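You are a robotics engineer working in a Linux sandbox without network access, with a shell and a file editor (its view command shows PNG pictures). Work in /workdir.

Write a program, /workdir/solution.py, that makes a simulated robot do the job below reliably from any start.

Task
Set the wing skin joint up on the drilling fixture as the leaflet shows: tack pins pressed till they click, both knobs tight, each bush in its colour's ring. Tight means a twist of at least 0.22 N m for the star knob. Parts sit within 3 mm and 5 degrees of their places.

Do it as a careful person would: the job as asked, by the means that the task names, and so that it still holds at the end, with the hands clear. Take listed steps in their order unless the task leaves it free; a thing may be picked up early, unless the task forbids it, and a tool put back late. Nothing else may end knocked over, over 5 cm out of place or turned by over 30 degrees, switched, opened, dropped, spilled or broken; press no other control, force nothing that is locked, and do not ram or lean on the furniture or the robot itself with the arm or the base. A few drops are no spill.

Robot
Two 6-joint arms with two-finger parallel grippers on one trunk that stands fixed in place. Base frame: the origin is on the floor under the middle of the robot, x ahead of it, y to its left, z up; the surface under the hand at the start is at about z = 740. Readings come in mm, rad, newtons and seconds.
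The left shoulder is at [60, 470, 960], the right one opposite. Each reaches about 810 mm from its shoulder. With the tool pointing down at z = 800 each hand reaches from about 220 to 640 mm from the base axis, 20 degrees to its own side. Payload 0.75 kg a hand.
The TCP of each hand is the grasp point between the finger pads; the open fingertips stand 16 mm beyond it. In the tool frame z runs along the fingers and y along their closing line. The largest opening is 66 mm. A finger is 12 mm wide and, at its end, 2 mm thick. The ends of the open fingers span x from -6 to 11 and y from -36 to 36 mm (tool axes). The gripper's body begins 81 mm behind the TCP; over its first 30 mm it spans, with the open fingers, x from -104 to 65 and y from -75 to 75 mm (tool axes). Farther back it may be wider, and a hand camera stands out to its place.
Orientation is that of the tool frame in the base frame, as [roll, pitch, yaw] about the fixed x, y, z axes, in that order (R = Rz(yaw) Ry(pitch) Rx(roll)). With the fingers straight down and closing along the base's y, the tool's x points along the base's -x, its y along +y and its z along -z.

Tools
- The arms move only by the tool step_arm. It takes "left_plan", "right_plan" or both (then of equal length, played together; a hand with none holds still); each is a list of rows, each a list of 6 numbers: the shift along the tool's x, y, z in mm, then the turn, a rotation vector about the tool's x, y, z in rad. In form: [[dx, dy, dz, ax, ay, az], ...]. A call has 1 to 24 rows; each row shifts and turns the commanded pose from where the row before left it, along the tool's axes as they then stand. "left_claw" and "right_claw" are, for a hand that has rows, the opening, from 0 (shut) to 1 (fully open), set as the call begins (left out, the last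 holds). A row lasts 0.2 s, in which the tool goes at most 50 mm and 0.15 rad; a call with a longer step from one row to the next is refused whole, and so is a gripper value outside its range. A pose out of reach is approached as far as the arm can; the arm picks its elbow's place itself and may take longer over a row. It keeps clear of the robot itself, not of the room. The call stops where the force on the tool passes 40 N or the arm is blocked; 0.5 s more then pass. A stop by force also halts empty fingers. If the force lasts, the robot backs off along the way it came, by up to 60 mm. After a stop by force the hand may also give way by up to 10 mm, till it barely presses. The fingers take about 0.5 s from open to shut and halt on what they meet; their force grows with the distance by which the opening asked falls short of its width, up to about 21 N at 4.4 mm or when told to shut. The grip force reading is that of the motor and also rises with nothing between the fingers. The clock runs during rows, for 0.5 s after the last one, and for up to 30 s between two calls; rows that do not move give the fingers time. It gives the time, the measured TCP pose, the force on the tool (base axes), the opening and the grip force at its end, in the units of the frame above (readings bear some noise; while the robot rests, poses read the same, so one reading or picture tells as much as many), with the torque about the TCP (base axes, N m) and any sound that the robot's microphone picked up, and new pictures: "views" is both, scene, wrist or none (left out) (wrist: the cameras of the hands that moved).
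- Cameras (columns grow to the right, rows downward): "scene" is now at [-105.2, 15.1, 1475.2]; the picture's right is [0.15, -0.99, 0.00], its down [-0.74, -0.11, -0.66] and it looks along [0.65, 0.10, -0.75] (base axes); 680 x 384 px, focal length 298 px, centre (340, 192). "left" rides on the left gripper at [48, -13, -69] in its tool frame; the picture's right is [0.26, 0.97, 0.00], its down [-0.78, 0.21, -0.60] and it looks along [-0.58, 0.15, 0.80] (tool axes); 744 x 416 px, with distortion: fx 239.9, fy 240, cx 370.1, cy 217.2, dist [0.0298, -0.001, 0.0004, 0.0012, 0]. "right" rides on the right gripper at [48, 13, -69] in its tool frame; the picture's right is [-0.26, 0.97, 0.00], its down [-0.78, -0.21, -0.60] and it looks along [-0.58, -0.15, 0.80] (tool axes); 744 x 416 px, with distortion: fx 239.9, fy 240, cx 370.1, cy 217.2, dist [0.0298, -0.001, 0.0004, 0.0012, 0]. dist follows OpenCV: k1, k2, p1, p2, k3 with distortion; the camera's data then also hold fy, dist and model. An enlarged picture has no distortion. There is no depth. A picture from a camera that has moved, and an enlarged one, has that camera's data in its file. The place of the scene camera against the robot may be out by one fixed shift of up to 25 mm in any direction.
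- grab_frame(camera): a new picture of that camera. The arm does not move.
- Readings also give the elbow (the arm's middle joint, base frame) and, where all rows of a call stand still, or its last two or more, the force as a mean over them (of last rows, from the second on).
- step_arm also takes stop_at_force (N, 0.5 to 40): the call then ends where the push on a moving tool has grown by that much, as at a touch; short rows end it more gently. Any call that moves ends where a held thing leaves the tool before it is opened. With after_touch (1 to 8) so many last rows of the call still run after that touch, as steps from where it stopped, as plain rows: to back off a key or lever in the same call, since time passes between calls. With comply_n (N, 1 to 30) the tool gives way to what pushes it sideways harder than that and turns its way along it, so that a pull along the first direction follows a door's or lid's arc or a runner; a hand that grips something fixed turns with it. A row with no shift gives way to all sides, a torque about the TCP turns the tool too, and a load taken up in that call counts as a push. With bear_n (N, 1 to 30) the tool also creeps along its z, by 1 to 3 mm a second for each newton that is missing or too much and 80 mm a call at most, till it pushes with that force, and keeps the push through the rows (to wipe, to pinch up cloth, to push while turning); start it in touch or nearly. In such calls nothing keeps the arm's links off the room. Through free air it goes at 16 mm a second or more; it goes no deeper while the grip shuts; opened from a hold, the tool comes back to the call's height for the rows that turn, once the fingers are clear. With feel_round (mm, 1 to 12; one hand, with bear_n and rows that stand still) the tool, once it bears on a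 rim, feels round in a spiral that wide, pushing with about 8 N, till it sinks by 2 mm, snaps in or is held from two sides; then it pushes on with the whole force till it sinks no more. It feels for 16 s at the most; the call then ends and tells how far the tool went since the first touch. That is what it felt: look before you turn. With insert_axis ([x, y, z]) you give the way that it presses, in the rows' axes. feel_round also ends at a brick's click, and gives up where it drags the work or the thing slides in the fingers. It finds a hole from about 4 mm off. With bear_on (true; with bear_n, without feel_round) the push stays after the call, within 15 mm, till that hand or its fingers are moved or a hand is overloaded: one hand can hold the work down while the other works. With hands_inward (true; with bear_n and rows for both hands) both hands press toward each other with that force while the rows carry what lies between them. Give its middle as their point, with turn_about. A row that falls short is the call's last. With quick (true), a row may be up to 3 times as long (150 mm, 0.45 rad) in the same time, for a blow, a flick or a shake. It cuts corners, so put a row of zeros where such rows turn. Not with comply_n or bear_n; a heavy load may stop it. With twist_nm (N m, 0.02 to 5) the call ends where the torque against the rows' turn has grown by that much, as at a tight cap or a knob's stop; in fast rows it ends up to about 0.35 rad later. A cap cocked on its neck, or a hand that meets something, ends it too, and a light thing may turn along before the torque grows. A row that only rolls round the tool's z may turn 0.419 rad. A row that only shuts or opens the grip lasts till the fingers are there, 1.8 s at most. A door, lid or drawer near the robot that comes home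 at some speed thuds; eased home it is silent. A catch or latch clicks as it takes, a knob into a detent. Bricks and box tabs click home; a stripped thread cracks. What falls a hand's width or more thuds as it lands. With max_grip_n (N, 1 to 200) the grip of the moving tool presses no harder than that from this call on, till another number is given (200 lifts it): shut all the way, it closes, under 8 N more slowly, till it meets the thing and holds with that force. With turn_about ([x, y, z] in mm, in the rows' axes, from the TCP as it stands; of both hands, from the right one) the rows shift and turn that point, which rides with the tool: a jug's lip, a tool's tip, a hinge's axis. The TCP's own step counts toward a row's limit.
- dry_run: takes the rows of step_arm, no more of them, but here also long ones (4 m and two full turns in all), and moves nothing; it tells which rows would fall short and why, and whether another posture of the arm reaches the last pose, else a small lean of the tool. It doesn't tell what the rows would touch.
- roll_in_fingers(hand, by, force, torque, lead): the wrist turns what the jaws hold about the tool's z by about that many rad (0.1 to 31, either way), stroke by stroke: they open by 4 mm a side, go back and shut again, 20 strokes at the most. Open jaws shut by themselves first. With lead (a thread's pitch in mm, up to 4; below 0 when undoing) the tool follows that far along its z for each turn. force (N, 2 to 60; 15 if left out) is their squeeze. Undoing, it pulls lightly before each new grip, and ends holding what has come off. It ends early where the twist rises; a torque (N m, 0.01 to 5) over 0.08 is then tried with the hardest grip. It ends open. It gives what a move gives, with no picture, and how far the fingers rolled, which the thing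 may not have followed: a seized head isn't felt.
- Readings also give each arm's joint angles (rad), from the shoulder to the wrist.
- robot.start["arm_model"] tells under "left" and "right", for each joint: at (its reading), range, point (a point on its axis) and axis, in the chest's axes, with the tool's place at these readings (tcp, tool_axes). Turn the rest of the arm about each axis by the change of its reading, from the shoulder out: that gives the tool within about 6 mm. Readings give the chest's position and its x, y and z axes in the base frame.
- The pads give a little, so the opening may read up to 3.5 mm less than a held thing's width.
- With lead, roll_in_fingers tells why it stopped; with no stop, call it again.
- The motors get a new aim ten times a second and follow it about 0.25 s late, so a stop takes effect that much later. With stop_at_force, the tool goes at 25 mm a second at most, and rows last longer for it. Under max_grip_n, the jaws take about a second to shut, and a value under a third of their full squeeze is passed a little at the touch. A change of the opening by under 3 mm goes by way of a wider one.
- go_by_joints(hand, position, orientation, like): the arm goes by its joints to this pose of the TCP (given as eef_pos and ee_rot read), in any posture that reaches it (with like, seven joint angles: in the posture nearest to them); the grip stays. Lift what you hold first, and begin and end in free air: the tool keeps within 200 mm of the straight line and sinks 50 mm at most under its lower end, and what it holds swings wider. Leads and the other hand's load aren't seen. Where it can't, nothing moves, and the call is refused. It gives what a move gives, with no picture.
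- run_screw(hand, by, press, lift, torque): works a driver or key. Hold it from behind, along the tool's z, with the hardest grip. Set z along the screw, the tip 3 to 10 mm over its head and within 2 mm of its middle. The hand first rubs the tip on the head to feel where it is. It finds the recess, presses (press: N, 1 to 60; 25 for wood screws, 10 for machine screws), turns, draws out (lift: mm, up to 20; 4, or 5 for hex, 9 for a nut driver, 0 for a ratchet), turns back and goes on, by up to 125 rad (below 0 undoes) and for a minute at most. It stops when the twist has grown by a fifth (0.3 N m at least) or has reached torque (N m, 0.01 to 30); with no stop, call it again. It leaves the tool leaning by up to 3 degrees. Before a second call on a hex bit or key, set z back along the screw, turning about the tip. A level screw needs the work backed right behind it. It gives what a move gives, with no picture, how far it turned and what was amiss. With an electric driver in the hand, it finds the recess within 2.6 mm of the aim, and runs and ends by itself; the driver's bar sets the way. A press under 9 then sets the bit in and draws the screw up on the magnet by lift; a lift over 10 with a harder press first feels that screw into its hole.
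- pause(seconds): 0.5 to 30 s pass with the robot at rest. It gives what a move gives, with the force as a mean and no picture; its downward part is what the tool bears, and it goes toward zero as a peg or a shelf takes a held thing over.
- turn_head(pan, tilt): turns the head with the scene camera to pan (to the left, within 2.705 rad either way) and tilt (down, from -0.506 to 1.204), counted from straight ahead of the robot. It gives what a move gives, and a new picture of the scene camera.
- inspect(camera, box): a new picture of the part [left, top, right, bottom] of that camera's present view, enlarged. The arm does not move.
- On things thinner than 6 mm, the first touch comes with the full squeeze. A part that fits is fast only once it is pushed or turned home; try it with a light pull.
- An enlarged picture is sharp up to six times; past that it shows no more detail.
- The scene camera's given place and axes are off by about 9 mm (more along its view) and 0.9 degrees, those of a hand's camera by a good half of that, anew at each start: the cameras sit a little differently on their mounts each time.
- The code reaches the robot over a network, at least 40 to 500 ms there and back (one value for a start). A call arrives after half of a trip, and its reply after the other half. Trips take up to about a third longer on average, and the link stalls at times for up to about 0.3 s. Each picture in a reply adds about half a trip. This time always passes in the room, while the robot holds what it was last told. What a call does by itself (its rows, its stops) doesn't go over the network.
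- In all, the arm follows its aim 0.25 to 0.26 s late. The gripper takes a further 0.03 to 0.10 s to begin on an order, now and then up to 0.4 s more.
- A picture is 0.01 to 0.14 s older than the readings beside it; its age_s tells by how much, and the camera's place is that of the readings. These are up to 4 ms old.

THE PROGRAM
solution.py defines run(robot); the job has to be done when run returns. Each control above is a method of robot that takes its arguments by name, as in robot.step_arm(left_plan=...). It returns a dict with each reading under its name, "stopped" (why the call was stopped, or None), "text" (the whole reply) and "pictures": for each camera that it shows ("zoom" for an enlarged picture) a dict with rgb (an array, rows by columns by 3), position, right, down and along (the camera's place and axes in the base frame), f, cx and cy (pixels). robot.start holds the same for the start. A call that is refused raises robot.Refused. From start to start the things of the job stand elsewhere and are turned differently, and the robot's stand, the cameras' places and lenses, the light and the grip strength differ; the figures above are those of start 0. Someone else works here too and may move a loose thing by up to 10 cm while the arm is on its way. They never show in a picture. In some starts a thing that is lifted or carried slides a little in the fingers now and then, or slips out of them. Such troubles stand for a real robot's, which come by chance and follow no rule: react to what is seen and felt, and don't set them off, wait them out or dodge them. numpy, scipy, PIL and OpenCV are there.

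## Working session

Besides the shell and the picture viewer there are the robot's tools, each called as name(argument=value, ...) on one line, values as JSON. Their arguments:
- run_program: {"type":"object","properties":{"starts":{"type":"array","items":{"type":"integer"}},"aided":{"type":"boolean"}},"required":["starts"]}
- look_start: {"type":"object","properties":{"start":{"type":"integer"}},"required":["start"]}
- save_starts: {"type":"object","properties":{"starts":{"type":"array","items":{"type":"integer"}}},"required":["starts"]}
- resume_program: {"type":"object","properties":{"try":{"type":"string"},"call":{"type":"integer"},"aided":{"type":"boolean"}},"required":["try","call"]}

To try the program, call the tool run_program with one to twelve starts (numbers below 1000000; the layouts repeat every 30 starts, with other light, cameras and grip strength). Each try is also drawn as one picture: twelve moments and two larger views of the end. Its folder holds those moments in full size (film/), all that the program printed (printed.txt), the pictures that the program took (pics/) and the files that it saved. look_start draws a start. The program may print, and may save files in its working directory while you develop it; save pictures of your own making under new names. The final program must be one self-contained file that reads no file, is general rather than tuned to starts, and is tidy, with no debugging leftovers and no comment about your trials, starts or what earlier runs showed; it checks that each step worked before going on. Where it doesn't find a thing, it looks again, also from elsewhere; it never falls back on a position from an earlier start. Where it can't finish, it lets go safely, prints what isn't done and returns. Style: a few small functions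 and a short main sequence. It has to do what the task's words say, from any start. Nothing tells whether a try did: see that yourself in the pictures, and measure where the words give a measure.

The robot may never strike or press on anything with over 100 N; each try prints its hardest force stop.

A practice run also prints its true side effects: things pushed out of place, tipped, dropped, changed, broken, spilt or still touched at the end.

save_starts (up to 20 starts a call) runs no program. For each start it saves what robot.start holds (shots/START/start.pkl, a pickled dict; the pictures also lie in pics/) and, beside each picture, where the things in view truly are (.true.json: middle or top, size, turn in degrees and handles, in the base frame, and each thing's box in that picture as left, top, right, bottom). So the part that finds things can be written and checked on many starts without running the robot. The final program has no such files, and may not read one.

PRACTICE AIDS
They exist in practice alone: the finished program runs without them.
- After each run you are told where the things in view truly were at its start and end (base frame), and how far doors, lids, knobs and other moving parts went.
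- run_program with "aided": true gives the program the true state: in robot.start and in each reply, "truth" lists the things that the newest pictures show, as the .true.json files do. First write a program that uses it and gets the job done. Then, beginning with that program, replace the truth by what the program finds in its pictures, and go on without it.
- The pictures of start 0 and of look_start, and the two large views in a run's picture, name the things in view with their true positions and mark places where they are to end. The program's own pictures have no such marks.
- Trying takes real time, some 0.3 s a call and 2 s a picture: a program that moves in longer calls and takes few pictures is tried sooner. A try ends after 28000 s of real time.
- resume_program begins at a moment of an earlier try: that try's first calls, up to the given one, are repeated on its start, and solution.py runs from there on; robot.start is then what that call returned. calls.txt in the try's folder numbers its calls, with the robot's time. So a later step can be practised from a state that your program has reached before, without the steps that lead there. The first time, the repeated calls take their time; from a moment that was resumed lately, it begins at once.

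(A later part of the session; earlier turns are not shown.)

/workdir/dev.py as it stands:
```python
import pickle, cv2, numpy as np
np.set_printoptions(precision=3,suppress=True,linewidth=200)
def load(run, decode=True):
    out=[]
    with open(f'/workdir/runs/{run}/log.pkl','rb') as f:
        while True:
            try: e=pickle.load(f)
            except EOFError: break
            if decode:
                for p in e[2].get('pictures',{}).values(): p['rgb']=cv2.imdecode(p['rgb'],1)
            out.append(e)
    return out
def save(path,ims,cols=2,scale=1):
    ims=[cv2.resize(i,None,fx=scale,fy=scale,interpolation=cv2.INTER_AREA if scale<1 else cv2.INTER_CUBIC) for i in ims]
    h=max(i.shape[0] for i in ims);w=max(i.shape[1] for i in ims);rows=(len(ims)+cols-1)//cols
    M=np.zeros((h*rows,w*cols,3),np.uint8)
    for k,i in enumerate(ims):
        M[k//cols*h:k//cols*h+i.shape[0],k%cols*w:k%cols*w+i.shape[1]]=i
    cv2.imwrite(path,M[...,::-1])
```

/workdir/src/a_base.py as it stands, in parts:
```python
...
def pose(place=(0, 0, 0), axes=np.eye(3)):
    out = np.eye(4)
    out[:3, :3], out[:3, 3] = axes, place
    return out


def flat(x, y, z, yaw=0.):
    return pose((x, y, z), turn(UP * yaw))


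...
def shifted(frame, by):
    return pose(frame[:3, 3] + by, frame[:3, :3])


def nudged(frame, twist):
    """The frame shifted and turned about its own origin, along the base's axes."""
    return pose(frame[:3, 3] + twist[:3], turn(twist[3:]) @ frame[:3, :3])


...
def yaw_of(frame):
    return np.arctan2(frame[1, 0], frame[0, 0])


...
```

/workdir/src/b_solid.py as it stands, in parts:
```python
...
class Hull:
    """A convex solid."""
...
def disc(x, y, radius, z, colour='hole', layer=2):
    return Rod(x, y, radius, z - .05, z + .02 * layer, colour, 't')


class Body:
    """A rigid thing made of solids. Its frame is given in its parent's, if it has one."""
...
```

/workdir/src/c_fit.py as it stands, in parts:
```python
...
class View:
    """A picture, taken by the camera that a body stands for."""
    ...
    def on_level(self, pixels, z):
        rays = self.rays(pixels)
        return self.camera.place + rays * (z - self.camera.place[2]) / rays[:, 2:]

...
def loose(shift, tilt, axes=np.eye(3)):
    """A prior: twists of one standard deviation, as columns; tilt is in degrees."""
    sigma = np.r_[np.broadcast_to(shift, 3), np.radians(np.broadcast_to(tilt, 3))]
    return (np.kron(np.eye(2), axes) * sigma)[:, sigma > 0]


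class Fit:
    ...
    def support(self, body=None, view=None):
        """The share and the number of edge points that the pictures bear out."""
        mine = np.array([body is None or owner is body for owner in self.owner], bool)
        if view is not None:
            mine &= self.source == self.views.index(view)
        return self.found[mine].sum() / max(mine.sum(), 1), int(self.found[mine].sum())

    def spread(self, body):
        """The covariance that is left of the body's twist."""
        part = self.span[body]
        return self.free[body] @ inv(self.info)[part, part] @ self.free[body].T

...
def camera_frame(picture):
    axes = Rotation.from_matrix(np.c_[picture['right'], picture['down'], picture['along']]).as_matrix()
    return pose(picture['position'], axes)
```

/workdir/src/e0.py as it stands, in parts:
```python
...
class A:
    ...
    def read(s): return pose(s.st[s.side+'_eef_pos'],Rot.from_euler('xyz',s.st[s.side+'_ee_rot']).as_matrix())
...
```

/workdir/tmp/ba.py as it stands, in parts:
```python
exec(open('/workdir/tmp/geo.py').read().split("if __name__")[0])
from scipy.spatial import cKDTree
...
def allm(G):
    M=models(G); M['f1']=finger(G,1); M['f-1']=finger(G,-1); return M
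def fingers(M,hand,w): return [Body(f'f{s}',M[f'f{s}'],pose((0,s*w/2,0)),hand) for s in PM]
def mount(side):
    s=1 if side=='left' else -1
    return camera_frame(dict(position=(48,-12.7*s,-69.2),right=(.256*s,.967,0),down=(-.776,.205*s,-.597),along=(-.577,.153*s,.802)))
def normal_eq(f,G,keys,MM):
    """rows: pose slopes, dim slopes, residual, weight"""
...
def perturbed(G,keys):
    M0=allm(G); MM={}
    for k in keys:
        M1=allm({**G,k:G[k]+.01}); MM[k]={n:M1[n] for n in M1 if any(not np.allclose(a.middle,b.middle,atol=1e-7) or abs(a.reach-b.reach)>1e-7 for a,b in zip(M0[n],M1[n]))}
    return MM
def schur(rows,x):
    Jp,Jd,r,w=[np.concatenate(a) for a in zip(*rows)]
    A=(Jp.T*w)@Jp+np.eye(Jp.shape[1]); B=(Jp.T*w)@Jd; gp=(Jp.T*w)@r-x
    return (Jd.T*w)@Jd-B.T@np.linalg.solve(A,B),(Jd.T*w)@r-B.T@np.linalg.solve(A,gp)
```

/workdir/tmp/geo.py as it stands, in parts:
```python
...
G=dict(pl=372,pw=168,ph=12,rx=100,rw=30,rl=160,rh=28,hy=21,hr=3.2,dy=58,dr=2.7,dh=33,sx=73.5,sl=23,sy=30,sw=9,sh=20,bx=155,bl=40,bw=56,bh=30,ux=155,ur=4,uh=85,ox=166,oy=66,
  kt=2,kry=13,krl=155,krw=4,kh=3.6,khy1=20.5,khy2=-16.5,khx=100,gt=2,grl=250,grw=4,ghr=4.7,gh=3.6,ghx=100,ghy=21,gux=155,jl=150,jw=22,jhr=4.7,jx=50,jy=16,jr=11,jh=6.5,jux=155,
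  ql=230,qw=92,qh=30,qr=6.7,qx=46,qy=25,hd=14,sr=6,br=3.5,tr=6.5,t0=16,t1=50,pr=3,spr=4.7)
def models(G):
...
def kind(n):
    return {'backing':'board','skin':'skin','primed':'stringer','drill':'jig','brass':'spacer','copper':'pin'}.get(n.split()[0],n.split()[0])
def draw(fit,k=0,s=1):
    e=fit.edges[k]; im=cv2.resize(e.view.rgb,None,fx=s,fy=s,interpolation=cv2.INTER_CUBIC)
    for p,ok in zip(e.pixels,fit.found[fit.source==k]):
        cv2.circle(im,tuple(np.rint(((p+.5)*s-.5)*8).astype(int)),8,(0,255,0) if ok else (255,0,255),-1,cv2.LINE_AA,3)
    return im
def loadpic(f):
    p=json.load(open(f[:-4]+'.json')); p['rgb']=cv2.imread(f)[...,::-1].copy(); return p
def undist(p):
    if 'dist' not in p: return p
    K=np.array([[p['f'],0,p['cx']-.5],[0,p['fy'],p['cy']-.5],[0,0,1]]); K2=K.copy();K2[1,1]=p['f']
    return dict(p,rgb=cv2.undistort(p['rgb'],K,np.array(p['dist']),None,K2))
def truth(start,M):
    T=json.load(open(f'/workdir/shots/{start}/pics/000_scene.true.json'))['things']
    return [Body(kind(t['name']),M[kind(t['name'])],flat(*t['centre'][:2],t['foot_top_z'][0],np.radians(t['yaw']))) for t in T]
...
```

```bash
cd /workdir; cat >> tmp/ba.py <<'EOF'
G.update(fx0=-2.2,fx1=7.9,ft=1.37,fX0=-18.45,fX1=16.85,fT=17.8,fy=-.06,fY=4.4)
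import os
if os.path.exists('/workdir/tmp/G.pkl'): G.update(pickle.load(open('/workdir/tmp/G.pkl','rb')))
EOF
cat > tmp/wr.py <<'EOF'
exec(open('/workdir/tmp/ba.py').read())
MO={(0,'left'):[0.057,-1.483,-7.782,-0.218,0.251,-0.224],(0,'right'):[0.807,-0.881,3.16,-0.538,0.194,0.138],(1,'left'):[3.906,0.073,3.139,-0.344,-0.165,-0.635],(1,'right'):[3.902,0.284,-2.172,0.154,-0.375,0.438],(3,'left'):[1.159,0.496,-2.611,-0.23,0.596,-0.672],(3,'right'):[-3.839,-0.765,-3.26,0.575,0.142,0.397]}
def rd(d,side): return pose(d[side+'_eef_pos'],Rotation.from_euler('xyz',d[side+'_ee_rot']).as_matrix())
M=allm(G); out=[];ims=[]
for run,s in (('005_start0',0),('005_start1',1),('005_start3',3),('006_start0',0)):
    L=load(run); B=truth(s,M); fx=Body('fixture',M['fixture'],flat(500,40,740,-np.pi/2))
    last=None
    for i,(name,kw,d,tag) in enumerate(L):
        if name=='step_arm': last=d; cmd=tag[1]
        if name not in('grab_frame','inspect') or kw['camera']=='scene': continue
        side=kw['camera']; p=undist(list(d['pictures'].values())[0]); Tr=rd(last,side)
        if Tr[2,3]>950: continue
        hand=Body('h',[],Tr); cam=Body('c',[],nudged(mount(side),np.array(MO[s,side])/[1,1,1,57.3,57.3,57.3]),hand)
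        F=fingers(M,hand,last[side+'_grip_width']); v=View(p,cam); best=None
        for k in range(3):
            hand.frame=nudged(Tr,np.random.default_rng(k).standard_normal(6)*[3,3,3,.03,.03,.03]*(k>0))
            f=Fit([v],B+[fx],B+[fx]+F,{hand:loose(6,2.5)},3)
            if best is None or f.support()[0]>best[0]: best=(f.support()[0],hand.frame,f.spread(hand),draw(f),f.support()[1])
            if best[0]>.7: break
        e=gap(Tr,best[1])
        out.append(dict(run=run,s=s,i=i,side=side,Tr=Tr,Tt=best[1],cov=best[2],sup=best[0],n=best[4],q=np.array(last[side+'_joint angles']),mount=cam.local,w=last[side+'_grip_width'],cmd=cmd,camread=camera_frame(p)))
        if run=='005_start0' and (i<45 or 105<i<140): print(i,side,round(best[0],2),best[4],e[:3].round(1),np.degrees(e[3:]).round(2),np.degrees(Tr[:3,:3].T@e[3:]).round(2),np.sqrt(np.diag(best[2]))[:3].round(2),(inv(Tr)@camera_frame(p))[:3,3].round(1)); ims.append(best[3])
pickle.dump(out,open('/workdir/tmp/wr.pkl','wb'))
print([round(o['sup'],2) for o in out if o['sup']<.7].__len__(),len(out))
save('/workdir/tmp/a.png',[ims[k] for k in (0,2,14,15)])
EOF
time python3 tmp/wr.py
```

```text
22 left 0.73 377 [ 1.1  6.8 -0.9] [ 2.25  2.46 -3.66] [-1.26  3.12  3.63] [0.33 0.17 0.15] [ 47.8 -12.3 -69.3]
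24 left 0.9 840 [-0.9  1.  -2.4] [ 0.47  0.3  -5.29] [3.43 0.52 4.03] [0.25 0.15 0.23] [ 47.8 -12.8 -69.7]
26 left 0.79 499 [ 7.5  9.3 -2.7] [ 4.77  0.5  -2.39] [-3.32  1.12  4.06] [0.16 0.17 0.13] [ 47.5 -12.5 -69.1]
28 left 0.75 305 [ 0.6  6.2 -1. ] [ 2.14  2.73 -3.58] [-0.62  3.45  3.55] [0.47 0.25 0.17] [ 47.9 -12.3 -69.1]
30 left 0.81 665 [ 4.5  8.6 -2.4] [ 4.22  1.2  -2.87] [-3.3   1.28  3.86] [0.23 0.18 0.13] [ 47.7 -12.5 -69.6]
32 left 0.79 449 [ 4.6  8.1 -2.3] [ 4.15  2.42 -2.86] [-2.92  2.3   4.18] [0.22 0.1  0.19] [ 47.9 -12.8 -69.2]
34 left 0.77 573 [ 3.   8.3 -1.5] [ 2.75  1.96 -3.63] [-2.78  1.92  3.63] [0.36 0.17 0.12] [ 48.  -12.6 -69.1]
36 left 0.77 584 [ 4.1  7.2 -8. ] [ 4.07  1.03 -3.6 ] [-0.12  3.39  4.36] [0.16 0.11 0.12] [ 48.1 -12.4 -69.3]
38 left 0.81 535 [ 2.8  7.9 -2.4] [ 3.07  1.84 -3.63] [-2.7   1.93  3.87] [0.31 0.16 0.14] [ 47.6 -12.3 -69.1]
40 left 0.91 1067 [ 1.8  7.4 -1.3] [ 2.3   2.55 -3.88] [2.56 2.33 3.85] [0.21 0.12 0.18] [ 48.  -12.6 -69.3]
42 left 0.86 686 [-1.9 -1.8 -3.2] [ 0.74 -0.18 -5.26] [3.24 0.78 4.15] [0.3  0.21 0.32] [ 48.1 -12.6 -69.4]
44 left 0.9 604 [-1.6  0.8 -4.6] [ 2.07  0.43 -5.03] [2.58 2.11 4.32] [0.23 0.13 0.25] [ 47.8 -12.7 -69.4]
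118 right 0.83 733 [-0.   2.1 -1.8] [-2.32 -2.11  5.2 ] [ 3.12  0.57 -5.18] [0.11 0.07 0.08] [ 46.5  12.1 -69.3]
120 right 0.85 549 [-2.7  2.9 -3.9] [-2.84 -3.67  4.99] [ 2.23  1.68 -6.21] [0.22 0.09 0.16] [ 47.1  12.3 -69.1]
122 right 0.86 690 [-0.9  1.5 -2.8] [-2.64 -2.44  5.6 ] [ 2.68  1.19 -5.97] [0.15 0.09 0.11] [ 46.8  12.4 -69.6]
124 right 0.84 648 [ 0.1  2.1 -0.4] [-1.58 -2.01  5.56] [ 2.03 -1.63 -5.54] [0.14 0.15 0.2 ] [ 46.8  13.3 -69.5]
126 right 0.74 514 [-0.6  8.4  1.3] [-3.65 -1.58  6.03] [-0.38 -1.8  -6.98] [0.11 0.14 0.12] [ 47.3  13.5 -69.3]
128 right 0.8 675 [-3.5  8.2  0.1] [-3.84 -2.88  5.61] [ 0.29 -0.81 -7.33] [0.16 0.12 0.17] [ 47.   13.1 -68.9]
130 right 0.81 880 [ 0.9  1.2 -1.9] [-2.02 -2.13  5.93] [ 2.86  0.63 -5.94] [0.12 0.1  0.17] [ 47.   12.5 -69.4]
132 right 0.52 259 [-5.4  1.8 -1.2] [-2.69 -3.37  6.19] [-0.28 -0.07 -7.54] [0.22 0.18 0.2 ] [ 46.6  12.7 -68.7]
134 right 0.83 746 [0.5 3.4 0.1] [-2.4  -2.24  5.82] [ 1.53 -1.73 -6.27] [0.16 0.17 0.16] [ 46.8  13.1 -69.4]
136 right 0.75 505 [-0.8  1.4 -1.4] [-2.26 -1.93  5.47] [ 2.83 -0.91 -5.47] [0.15 0.15 0.13] [ 47.   13.2 -69.2]
138 right 0.86 561 [-5.   6.8 -3.6] [-4.04 -3.44  5.28] [ 0.43  0.97 -7.41] [0.2  0.14 0.19] [ 47.2  12.6 -69. ]
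7 146
real	1m5.160s
user	1m52.283s
sys	0m0.351s
```

View /workdir/tmp/a.png

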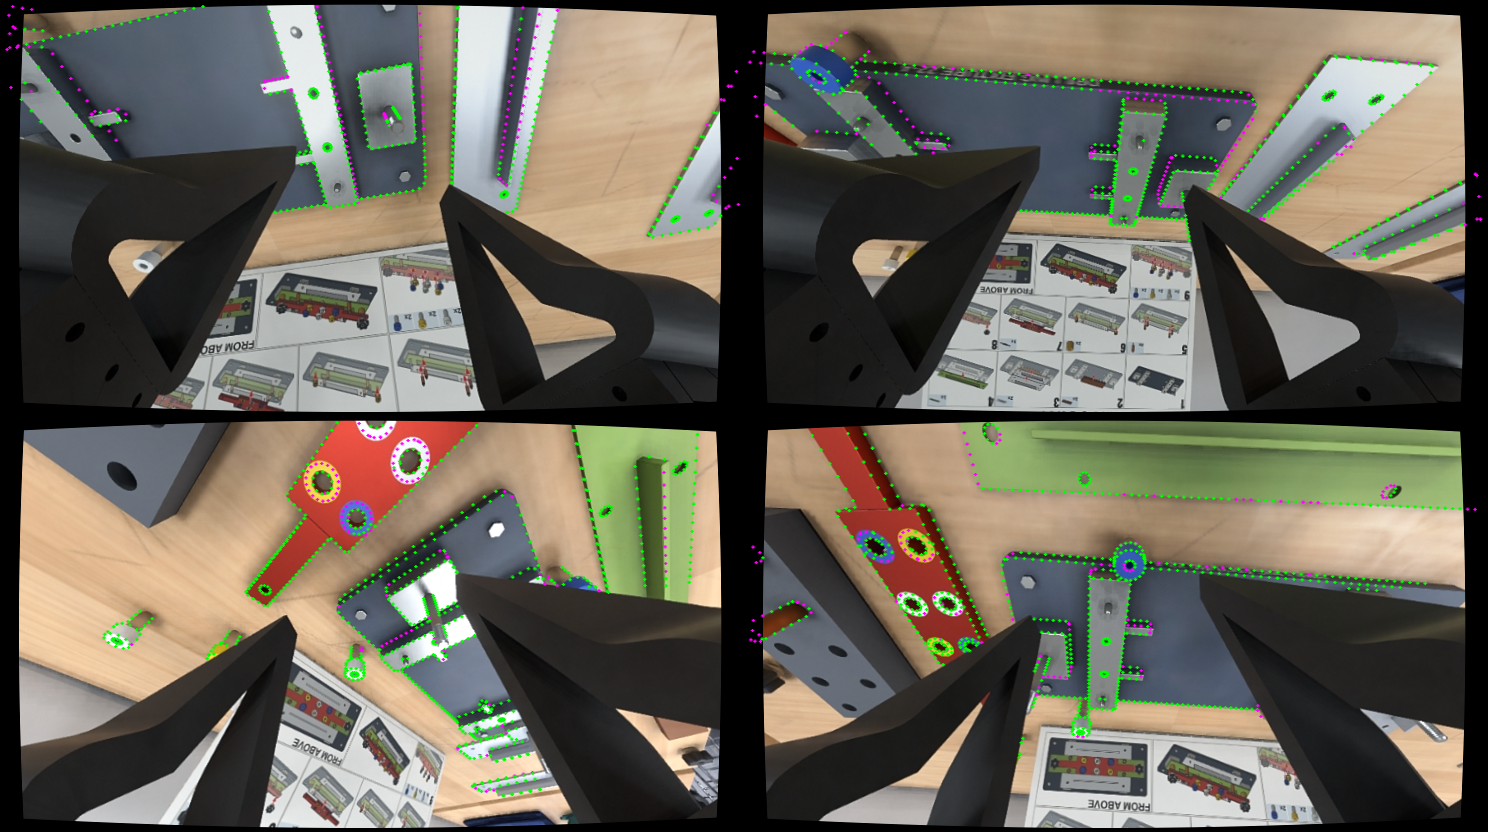

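```bash
cd /workdir; export OMP_NUM_THREADS=1 OPENBLAS_NUM_THREADS=1; python3 - <<'EOF'
from dev import *
L=load('006_start0',False)
print({t['name']:(t['size'],t['centre'],t['yaw'],[k for k in t if k not in('name','size','centre','yaw','tilt','foot_top_z','box')]) for e in L for t in e[2].get('truth',[]) if t['name'].split()[-1] not in('bush','panel','board','bar','stringer','spacer','pin')}, [ (t['centre'],t['yaw']) for e in L[30:40] for t in e[2].get('truth',[]) if 'knob' in t['name']][:3])
EOF
python3 - <<'EOF'
s=open('/workdir/tmp/geo.py').read()
s=s.replace("    return M\ndef kind","""    S=[Rod(0,0,g.nc,0,g.n0,'steel','s'),disc(0,0,g.nh,26)]
    for k in range(6):
        pts=[(np.cos(a+k*np.pi/3)*r,np.sin(a+k*np.pi/3)*r,z) for a,r in ((0,0),(-np.pi/6,g.ni),(-.22,g.nm),(0,g.no),(.22,g.nm),(np.pi/6,g.ni)) for z in (g.n0,26)]
        S.append(Hull(pts,'black'))
    M['knob']=S
    return M
def kind""").replace("spr=4.7)","spr=4.7,nc=10,n0=10,nh=4,ni=14.5,nm=18.3,no=20,bch=1,pz=60)").replace("'copper':'pin'}","'copper':'pin','star':'knob'}")
open('/workdir/tmp/geo.py','w').write(s)
EOF
cat > tmp/dims.py <<'EOF'
exec(open('/workdir/tmp/ba.py').read())
W=[o for o in pickle.load(open('/workdir/tmp/wr.pkl','rb')) if o['sup']>.68 or o['run'].startswith('006')]
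SF=pickle.load(open('/workdir/tmp/scenefits.pkl','rb'))
G['jr']=max(G['jr'],12)
keys=[k for k in G if k[0]!='f' and k not in('ox','oy','bch','pz','uh','dh')]
M=allm(G); worlds={}
for s in (0,1,3):
    B=truth(s,M)+[Body('fixture',M['fixture'],flat(500,40,740,-np.pi/2))]
    pins=[b for b in B if b.kind=='pin']; pf=pins[0].frame
    yaw=np.arctan2(*(pins[2].place-pins[0].place)[1::-1]); c=(pins[0].place+pins[1].place)/2+92*np.array([np.cos(yaw),np.sin(yaw),0])
    B.append(Body('block',M['block'],flat(c[0],c[1],740,yaw)))
    B.append(Body('pin',M['pin'],shifted(pf,pins[1].place+pins[2].place-2*pf[:3,3])))
    fs,cf,_=SF[s]; cam=Body('cam',[],cf); worlds[s]=(B,cam,[View(loadpic(f),cam) for f in fs])
    if s==0:
        for xy in ((556,-452),):
            best=None
            for yaw in (0,.35,.7):
                k=Body('knob',M['knob'],flat(*worlds[0][2][1].on_level([475,79],766)[0,:2],740,yaw)); f=Fit(worlds[0][2][1:2],[k],[k],{k:loose((2,2,0),(0,0,8))})
                if best is None or f.support()[0]>best[0]: best=(f.support()[0],k)
            print('knob',best[0],best[1].place,yaw_of(best[1].frame)); B.append(best[1])
logs={r:load(r) for r in set(o['run'] for o in W)}
for o in W:
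    o['hand']=Body('h',[],o['Tt']); o['view']=View(undist(list(logs[o['run']][o['i']][2]['pictures'].values())[0]),Body('c',[],o['mount'],o['hand']))
del logs
W=[o for k,o in enumerate(W) if k%2==0 or o['run'].startswith('006')]
for it in range(3):
    M=allm(G); MM=perturbed(G,keys); H=np.eye(len(keys)); gr=np.zeros(len(keys)); ims=[]
    for s,(B,cam,V) in worlds.items():
        for b in B: b.solids=M[b.kind]
        free={b:loose((.6,.6,0),(0,0,.6 if b.kind in('skin','jig','board','stringer','block','knob') else 0)) for b in B if b.kind!='fixture'}
        f=Fit(V,B,B,{cam:loose(3,.2),**free},0); h,g=schur([normal_eq(f,G,keys,MM)],0); H+=h;gr+=g
    for o in W:
        B=worlds[o['s']][0]; F=fingers(M,o['hand'],o['w']); close=o['run'].startswith('006')
        free={b:loose((.2,.2,0),(0,0,.1)) for b in B if b.kind!='fixture'}; keep={b:b.local for b in B}
        if close and it==0: Fit([o['view']],B,B+F,{o['hand']:loose(3,1.5)},2)
        f=Fit([o['view']],B,B+F,{o['hand']:loose(3,1),**free},0); h,g=schur([normal_eq(f,G,keys,MM)],0); H+=h;gr+=g
        if close and o['view'].f>300: ims.append(draw(f))
        for b in B: b.local=keep[b]
    d=np.linalg.solve(H,gr)
    for k,v in zip(keys,d): G[k]+=v
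    print(it,np.abs(d).max())
print({k:(round(float(G[k]),2),round(float(sd),2)) for k,sd in zip(keys,np.sqrt(np.diag(inv(H))))})
pickle.dump(G,open('/workdir/tmp/G.pkl','wb'))
for o in W: o['Tt']=o.pop('hand').frame; o.pop('view')
save('/workdir/tmp/a.png',[ims[k] for k in (0,2,3,4,5,6)])
EOF
time python3 tmp/dims.py
```

```text
{} []
knob 0.7878787878787878 [ 583.002 -458.58   740.   ] -0.1793428341201548Traceback (most recent call last):
  File "/workdir/tmp/dims.py", line 37, in <module>
    if close and o['view'].f>300: ims.append(draw(f))
                                             ~~~~^^^
  File "<string>", line 41, in draw
IndexError: boolean index did not match indexed array along axis 0; size of axis is 377 but size of corresponding boolean axis is 382

real	0m41.220s
user	0m38.983s
sys	0m2.179s
```

View /workdir/tmp/a.png

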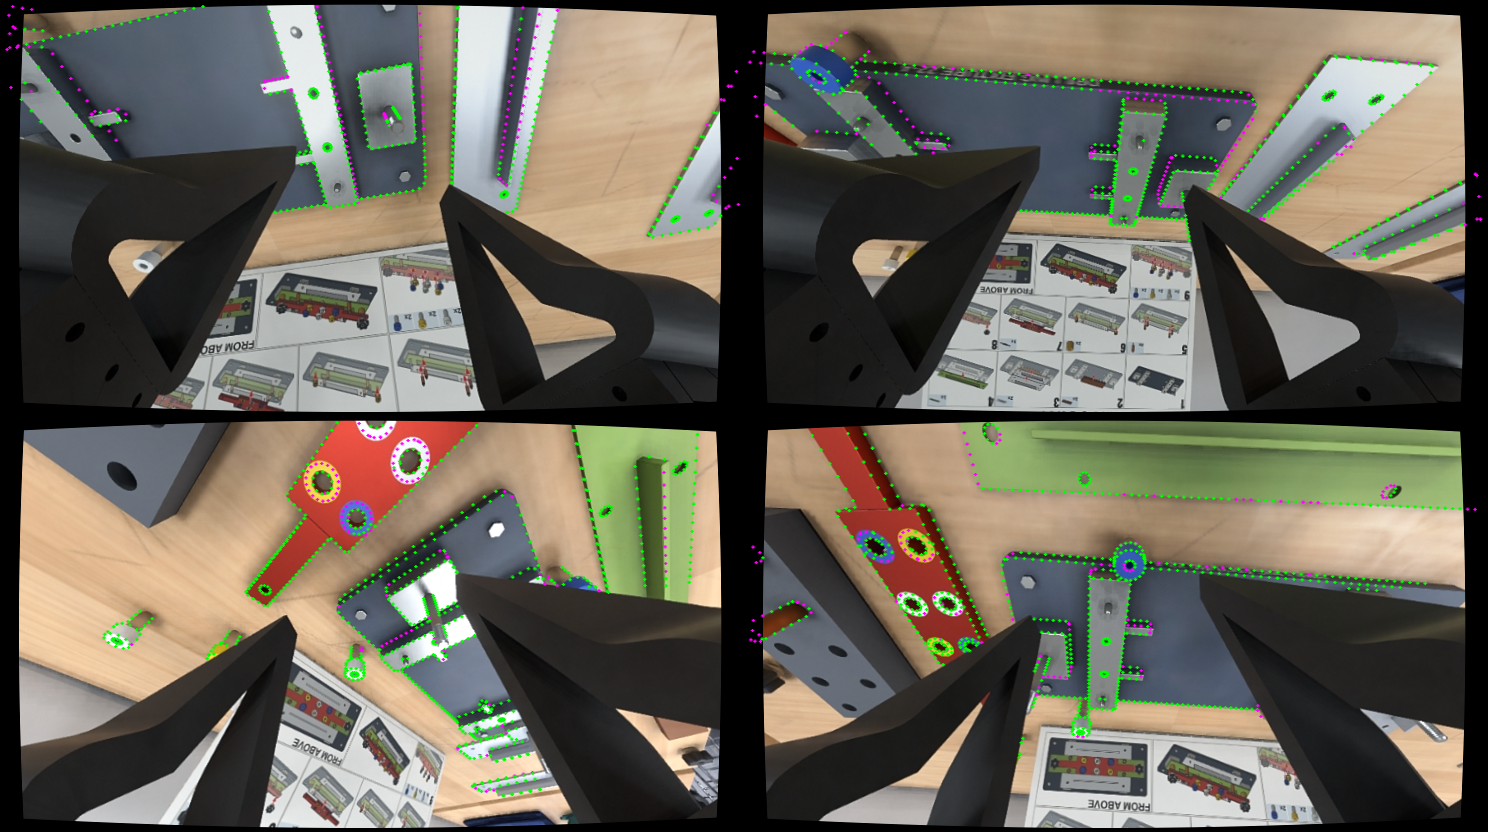

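```bash
cd /workdir; ls; ls src tmp runs; cat src/a_base.py src/b_solid.py
```

```text
dev.py
mont.py
pics
runs
shots
solution.py
src
start0
tmp
runs:
002_start1
003_start0
004_start1
004_start10
004_start2
004_start3
004_start4
004_start5
004_start6
004_start7
004_start8
004_start9
005_start0
005_start1
005_start3
006_start0

src:
a_base.py
b_solid.py
c_fit.py
e0.py
e1.py
e2.py
log.py

tmp:
a.png
b.png
ba.py
c.png
dims.py
fing.py
geo.py
k1.py
scenefits.pkl
t.py
wr.pkl
wr.py
"""Sets the wing skin joint up on the drilling fixture.

Every part has a solid model whose edges are fitted to the pictures. The fits tell where the
parts lie, how they sit in the fingers and where the hands truly are. Units: mm, rad, N.
"""
import itertools

import cv2
import numpy as np
from scipy.ndimage import gaussian_filter1d, maximum_filter1d
from scipy.spatial import ConvexHull
from scipy.spatial.transform import Rotation

cv2.setNumThreads(1)
norm, inv = np.linalg.norm, np.linalg.inv
UP = np.array([0., 0., 1.])
TABLE = 740.


class Trouble(Exception):
    """A step did not work."""


# ---------------------------------------------------------------- poses

def turn(vector):
    return cv2.Rodrigues(np.array(vector, float))[0]


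def turn_of(matrix):
    return Rotation.from_matrix(matrix).as_rotvec()


def pose(place=(0, 0, 0), axes=np.eye(3)):
    out = np.eye(4)
    out[:3, :3], out[:3, 3] = axes, place
    return out


def flat(x, y, z, yaw=0.):
    return pose((x, y, z), turn(UP * yaw))


def apply(frame, points):
    return np.asarray(points) @ frame[:3, :3].T + frame[:3, 3]


def shifted(frame, by):
    return pose(frame[:3, 3] + by, frame[:3, :3])


def nudged(frame, twist):
    """The frame shifted and turned about its own origin, along the base's axes."""
    return pose(frame[:3, 3] + twist[:3], turn(twist[3:]) @ frame[:3, :3])


def gap(start, end):
    """The twist that nudges one frame onto another."""
    return np.r_[end[:3, 3] - start[:3, 3], turn_of(end[:3, :3] @ start[:3, :3].T)]


def yaw_of(frame):
    return np.arctan2(frame[1, 0], frame[0, 0])


def unit(vectors):
    return vectors / (norm(vectors, axis=-1, keepdims=True) + 1e-12)


# ---------------------------------------------------------------- solid models

COLOURS = dict(wood=(215, 170, 125), plate=(70, 80, 98), steel=(150, 150, 148), alu=(180, 185, 195),
               green=(135, 165, 70), red=(150, 40, 28), brown=(125, 75, 50), blue=(50, 90, 190),
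               yellow=(215, 185, 30), white=(230, 230, 230), brass=(175, 120, 25), copper=(200, 90, 25),
               black=(28, 28, 28), grey=(88, 88, 90), hole=(45, 35, 30))


class Hull:
    """A convex solid."""

    def __init__(self, points, colour, edges=True):
        self.points = np.array(points, float)
        self.colour, self.has_edges = colour, edges
        hull = ConvexHull(self.points)
        self.planes = np.unique(hull.equations.round(6), axis=0)
        self.middle = self.points.mean(0)
        self.reach = norm(self.points - self.middle, axis=1).max()
        self.lines = [self.points[list(set(hull.simplices[i]) & set(hull.simplices[j]))]
                      for i in range(len(hull.simplices)) for j in hull.neighbors[i]
                      if i < j and hull.equations[i, :3] @ hull.equations[j, :3] < .9]

    def edges(self, eye, step):
        return [along_line(a, b, step) for a, b in self.lines]

    def hit(self, eye, rays):
        """Distance along each ray to the surface, and the normal's upward part there."""
        slope = rays @ self.planes[:, :3].T + 1e-12
        far = -(self.planes[:, :3] @ eye + self.planes[:, 3]) / slope
        entry = np.where(slope < 0, far, -np.inf)
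        near = entry.max(1)
        inside = (near <= np.where(slope > 0, far, np.inf).min(1)) & (near > 0)
        return np.where(inside, near, np.inf), self.planes[entry.argmax(1), :3]

    def distance(self, points):
        return (points @ self.planes[:, :3].T + self.planes[:, 3]).max(1)


class Rod:
    """An upright cylinder; with no height it is a painted ring or a hole's mouth."""

    def __init__(self, x, y, radius, low, high, colour, edges='tsb'):
        self.xy, self.radius, self.low, self.high = np.array([x, y], float), radius, low, high
        self.colour, self.has_edges = colour, edges
        self.middle = np.r_[x, y, (low + high) / 2]
        self.reach = np.hypot(radius, (high - low) / 2)

    def edges(self, eye, step):
        angle = np.linspace(0, 2 * np.pi, int(np.clip(8 * self.radius / step, 10, 60)), endpoint=False)
        out = np.c_[np.cos(angle), np.sin(angle), 0 * angle]
        found = [(np.r_[self.xy, z] + self.radius * out, np.cross(UP, out))
                 for z, key in ((self.high, 't'), (self.low, 'b')) if key in self.has_edges]
        dx, dy = eye[:2] - self.xy
        if 's' in self.has_edges and np.hypot(dx, dy) > 1.2 * self.radius:
            for side in (-1, 1):
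                a = np.arctan2(dy, dx) + side * np.arccos(self.radius / np.hypot(dx, dy))
                xy = self.xy + self.radius * np.array([np.cos(a), np.sin(a)])
                found.append(along_line(np.r_[xy, self.low], np.r_[xy, self.high], step * .7))
        return found

    def hit(self, eye, rays):
        off = eye[:2] - self.xy
        a, b = (rays[:, :2] ** 2).sum(1) + 1e-12, rays[:, :2] @ off
        square = b * b - a * (off @ off - self.radius ** 2)
        root = np.sqrt(np.abs(square))
        caps = np.sort((np.array([self.low, self.high]) - eye[2]) / (rays[:, 2:] + 1e-12), axis=1)
        wall = (-b - root) / a
        near = np.maximum(wall, caps[:, 0])
        inside = (square > 0) & (near <= np.minimum((root - b) / a, caps[:, 1])) & (near > 0)
        radial = np.c_[(off + rays[:, :2] * wall[:, None]) / self.radius, 0 * a]
        return np.where(inside, near, np.inf), np.where((wall > caps[:, 0])[:, None], radial, -np.sign(rays[:, 2:]) * UP)

    def distance(self, points):
        side = norm(points[:, :2] - self.xy, axis=1) - self.radius
        end = np.maximum(points[:, 2] - self.high, self.low - points[:, 2])
        return np.where((side > 0) & (end > 0), np.hypot(side, end), np.maximum(side, end))


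def along_line(a, b, step):
    count = int(norm(b - a) / step + .4)
    share = (np.arange(count)[:, None] + .5) / max(count, 1)
    return a + share * (b - a), np.tile(unit(b - a), (count, 1))


def box(x, y, length, width, low, high, colour, edges=True):
    corners = itertools.product((x - length / 2, x + length / 2), (y - width / 2, y + width / 2), (low, high))
    return Hull(list(corners), colour, edges)


def disc(x, y, radius, z, colour='hole', layer=2):
    return Rod(x, y, radius, z - .05, z + .02 * layer, colour, 't')


class Body:
    """A rigid thing made of solids. Its frame is given in its parent's, if it has one."""

    def __init__(self, kind, solids, frame=np.eye(4), parent=None):
        self.kind, self.solids, self.local, self.parent = kind, solids, frame, parent

    @property
    def frame(self):
        return self.parent.frame @ self.local if self.parent else self.local

    @frame.setter
    def frame(self, value):
        self.local = inv(self.parent.frame) @ value if self.parent else value

    @property
    def place(self):
        return self.frame[:3, 3]

    def attach(self, parent):
        frame, self.parent = self.frame, parent
        self.frame = frame

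    def rides_on(self, other):
        return self is other or bool(self.parent and self.parent.rides_on(other))
```

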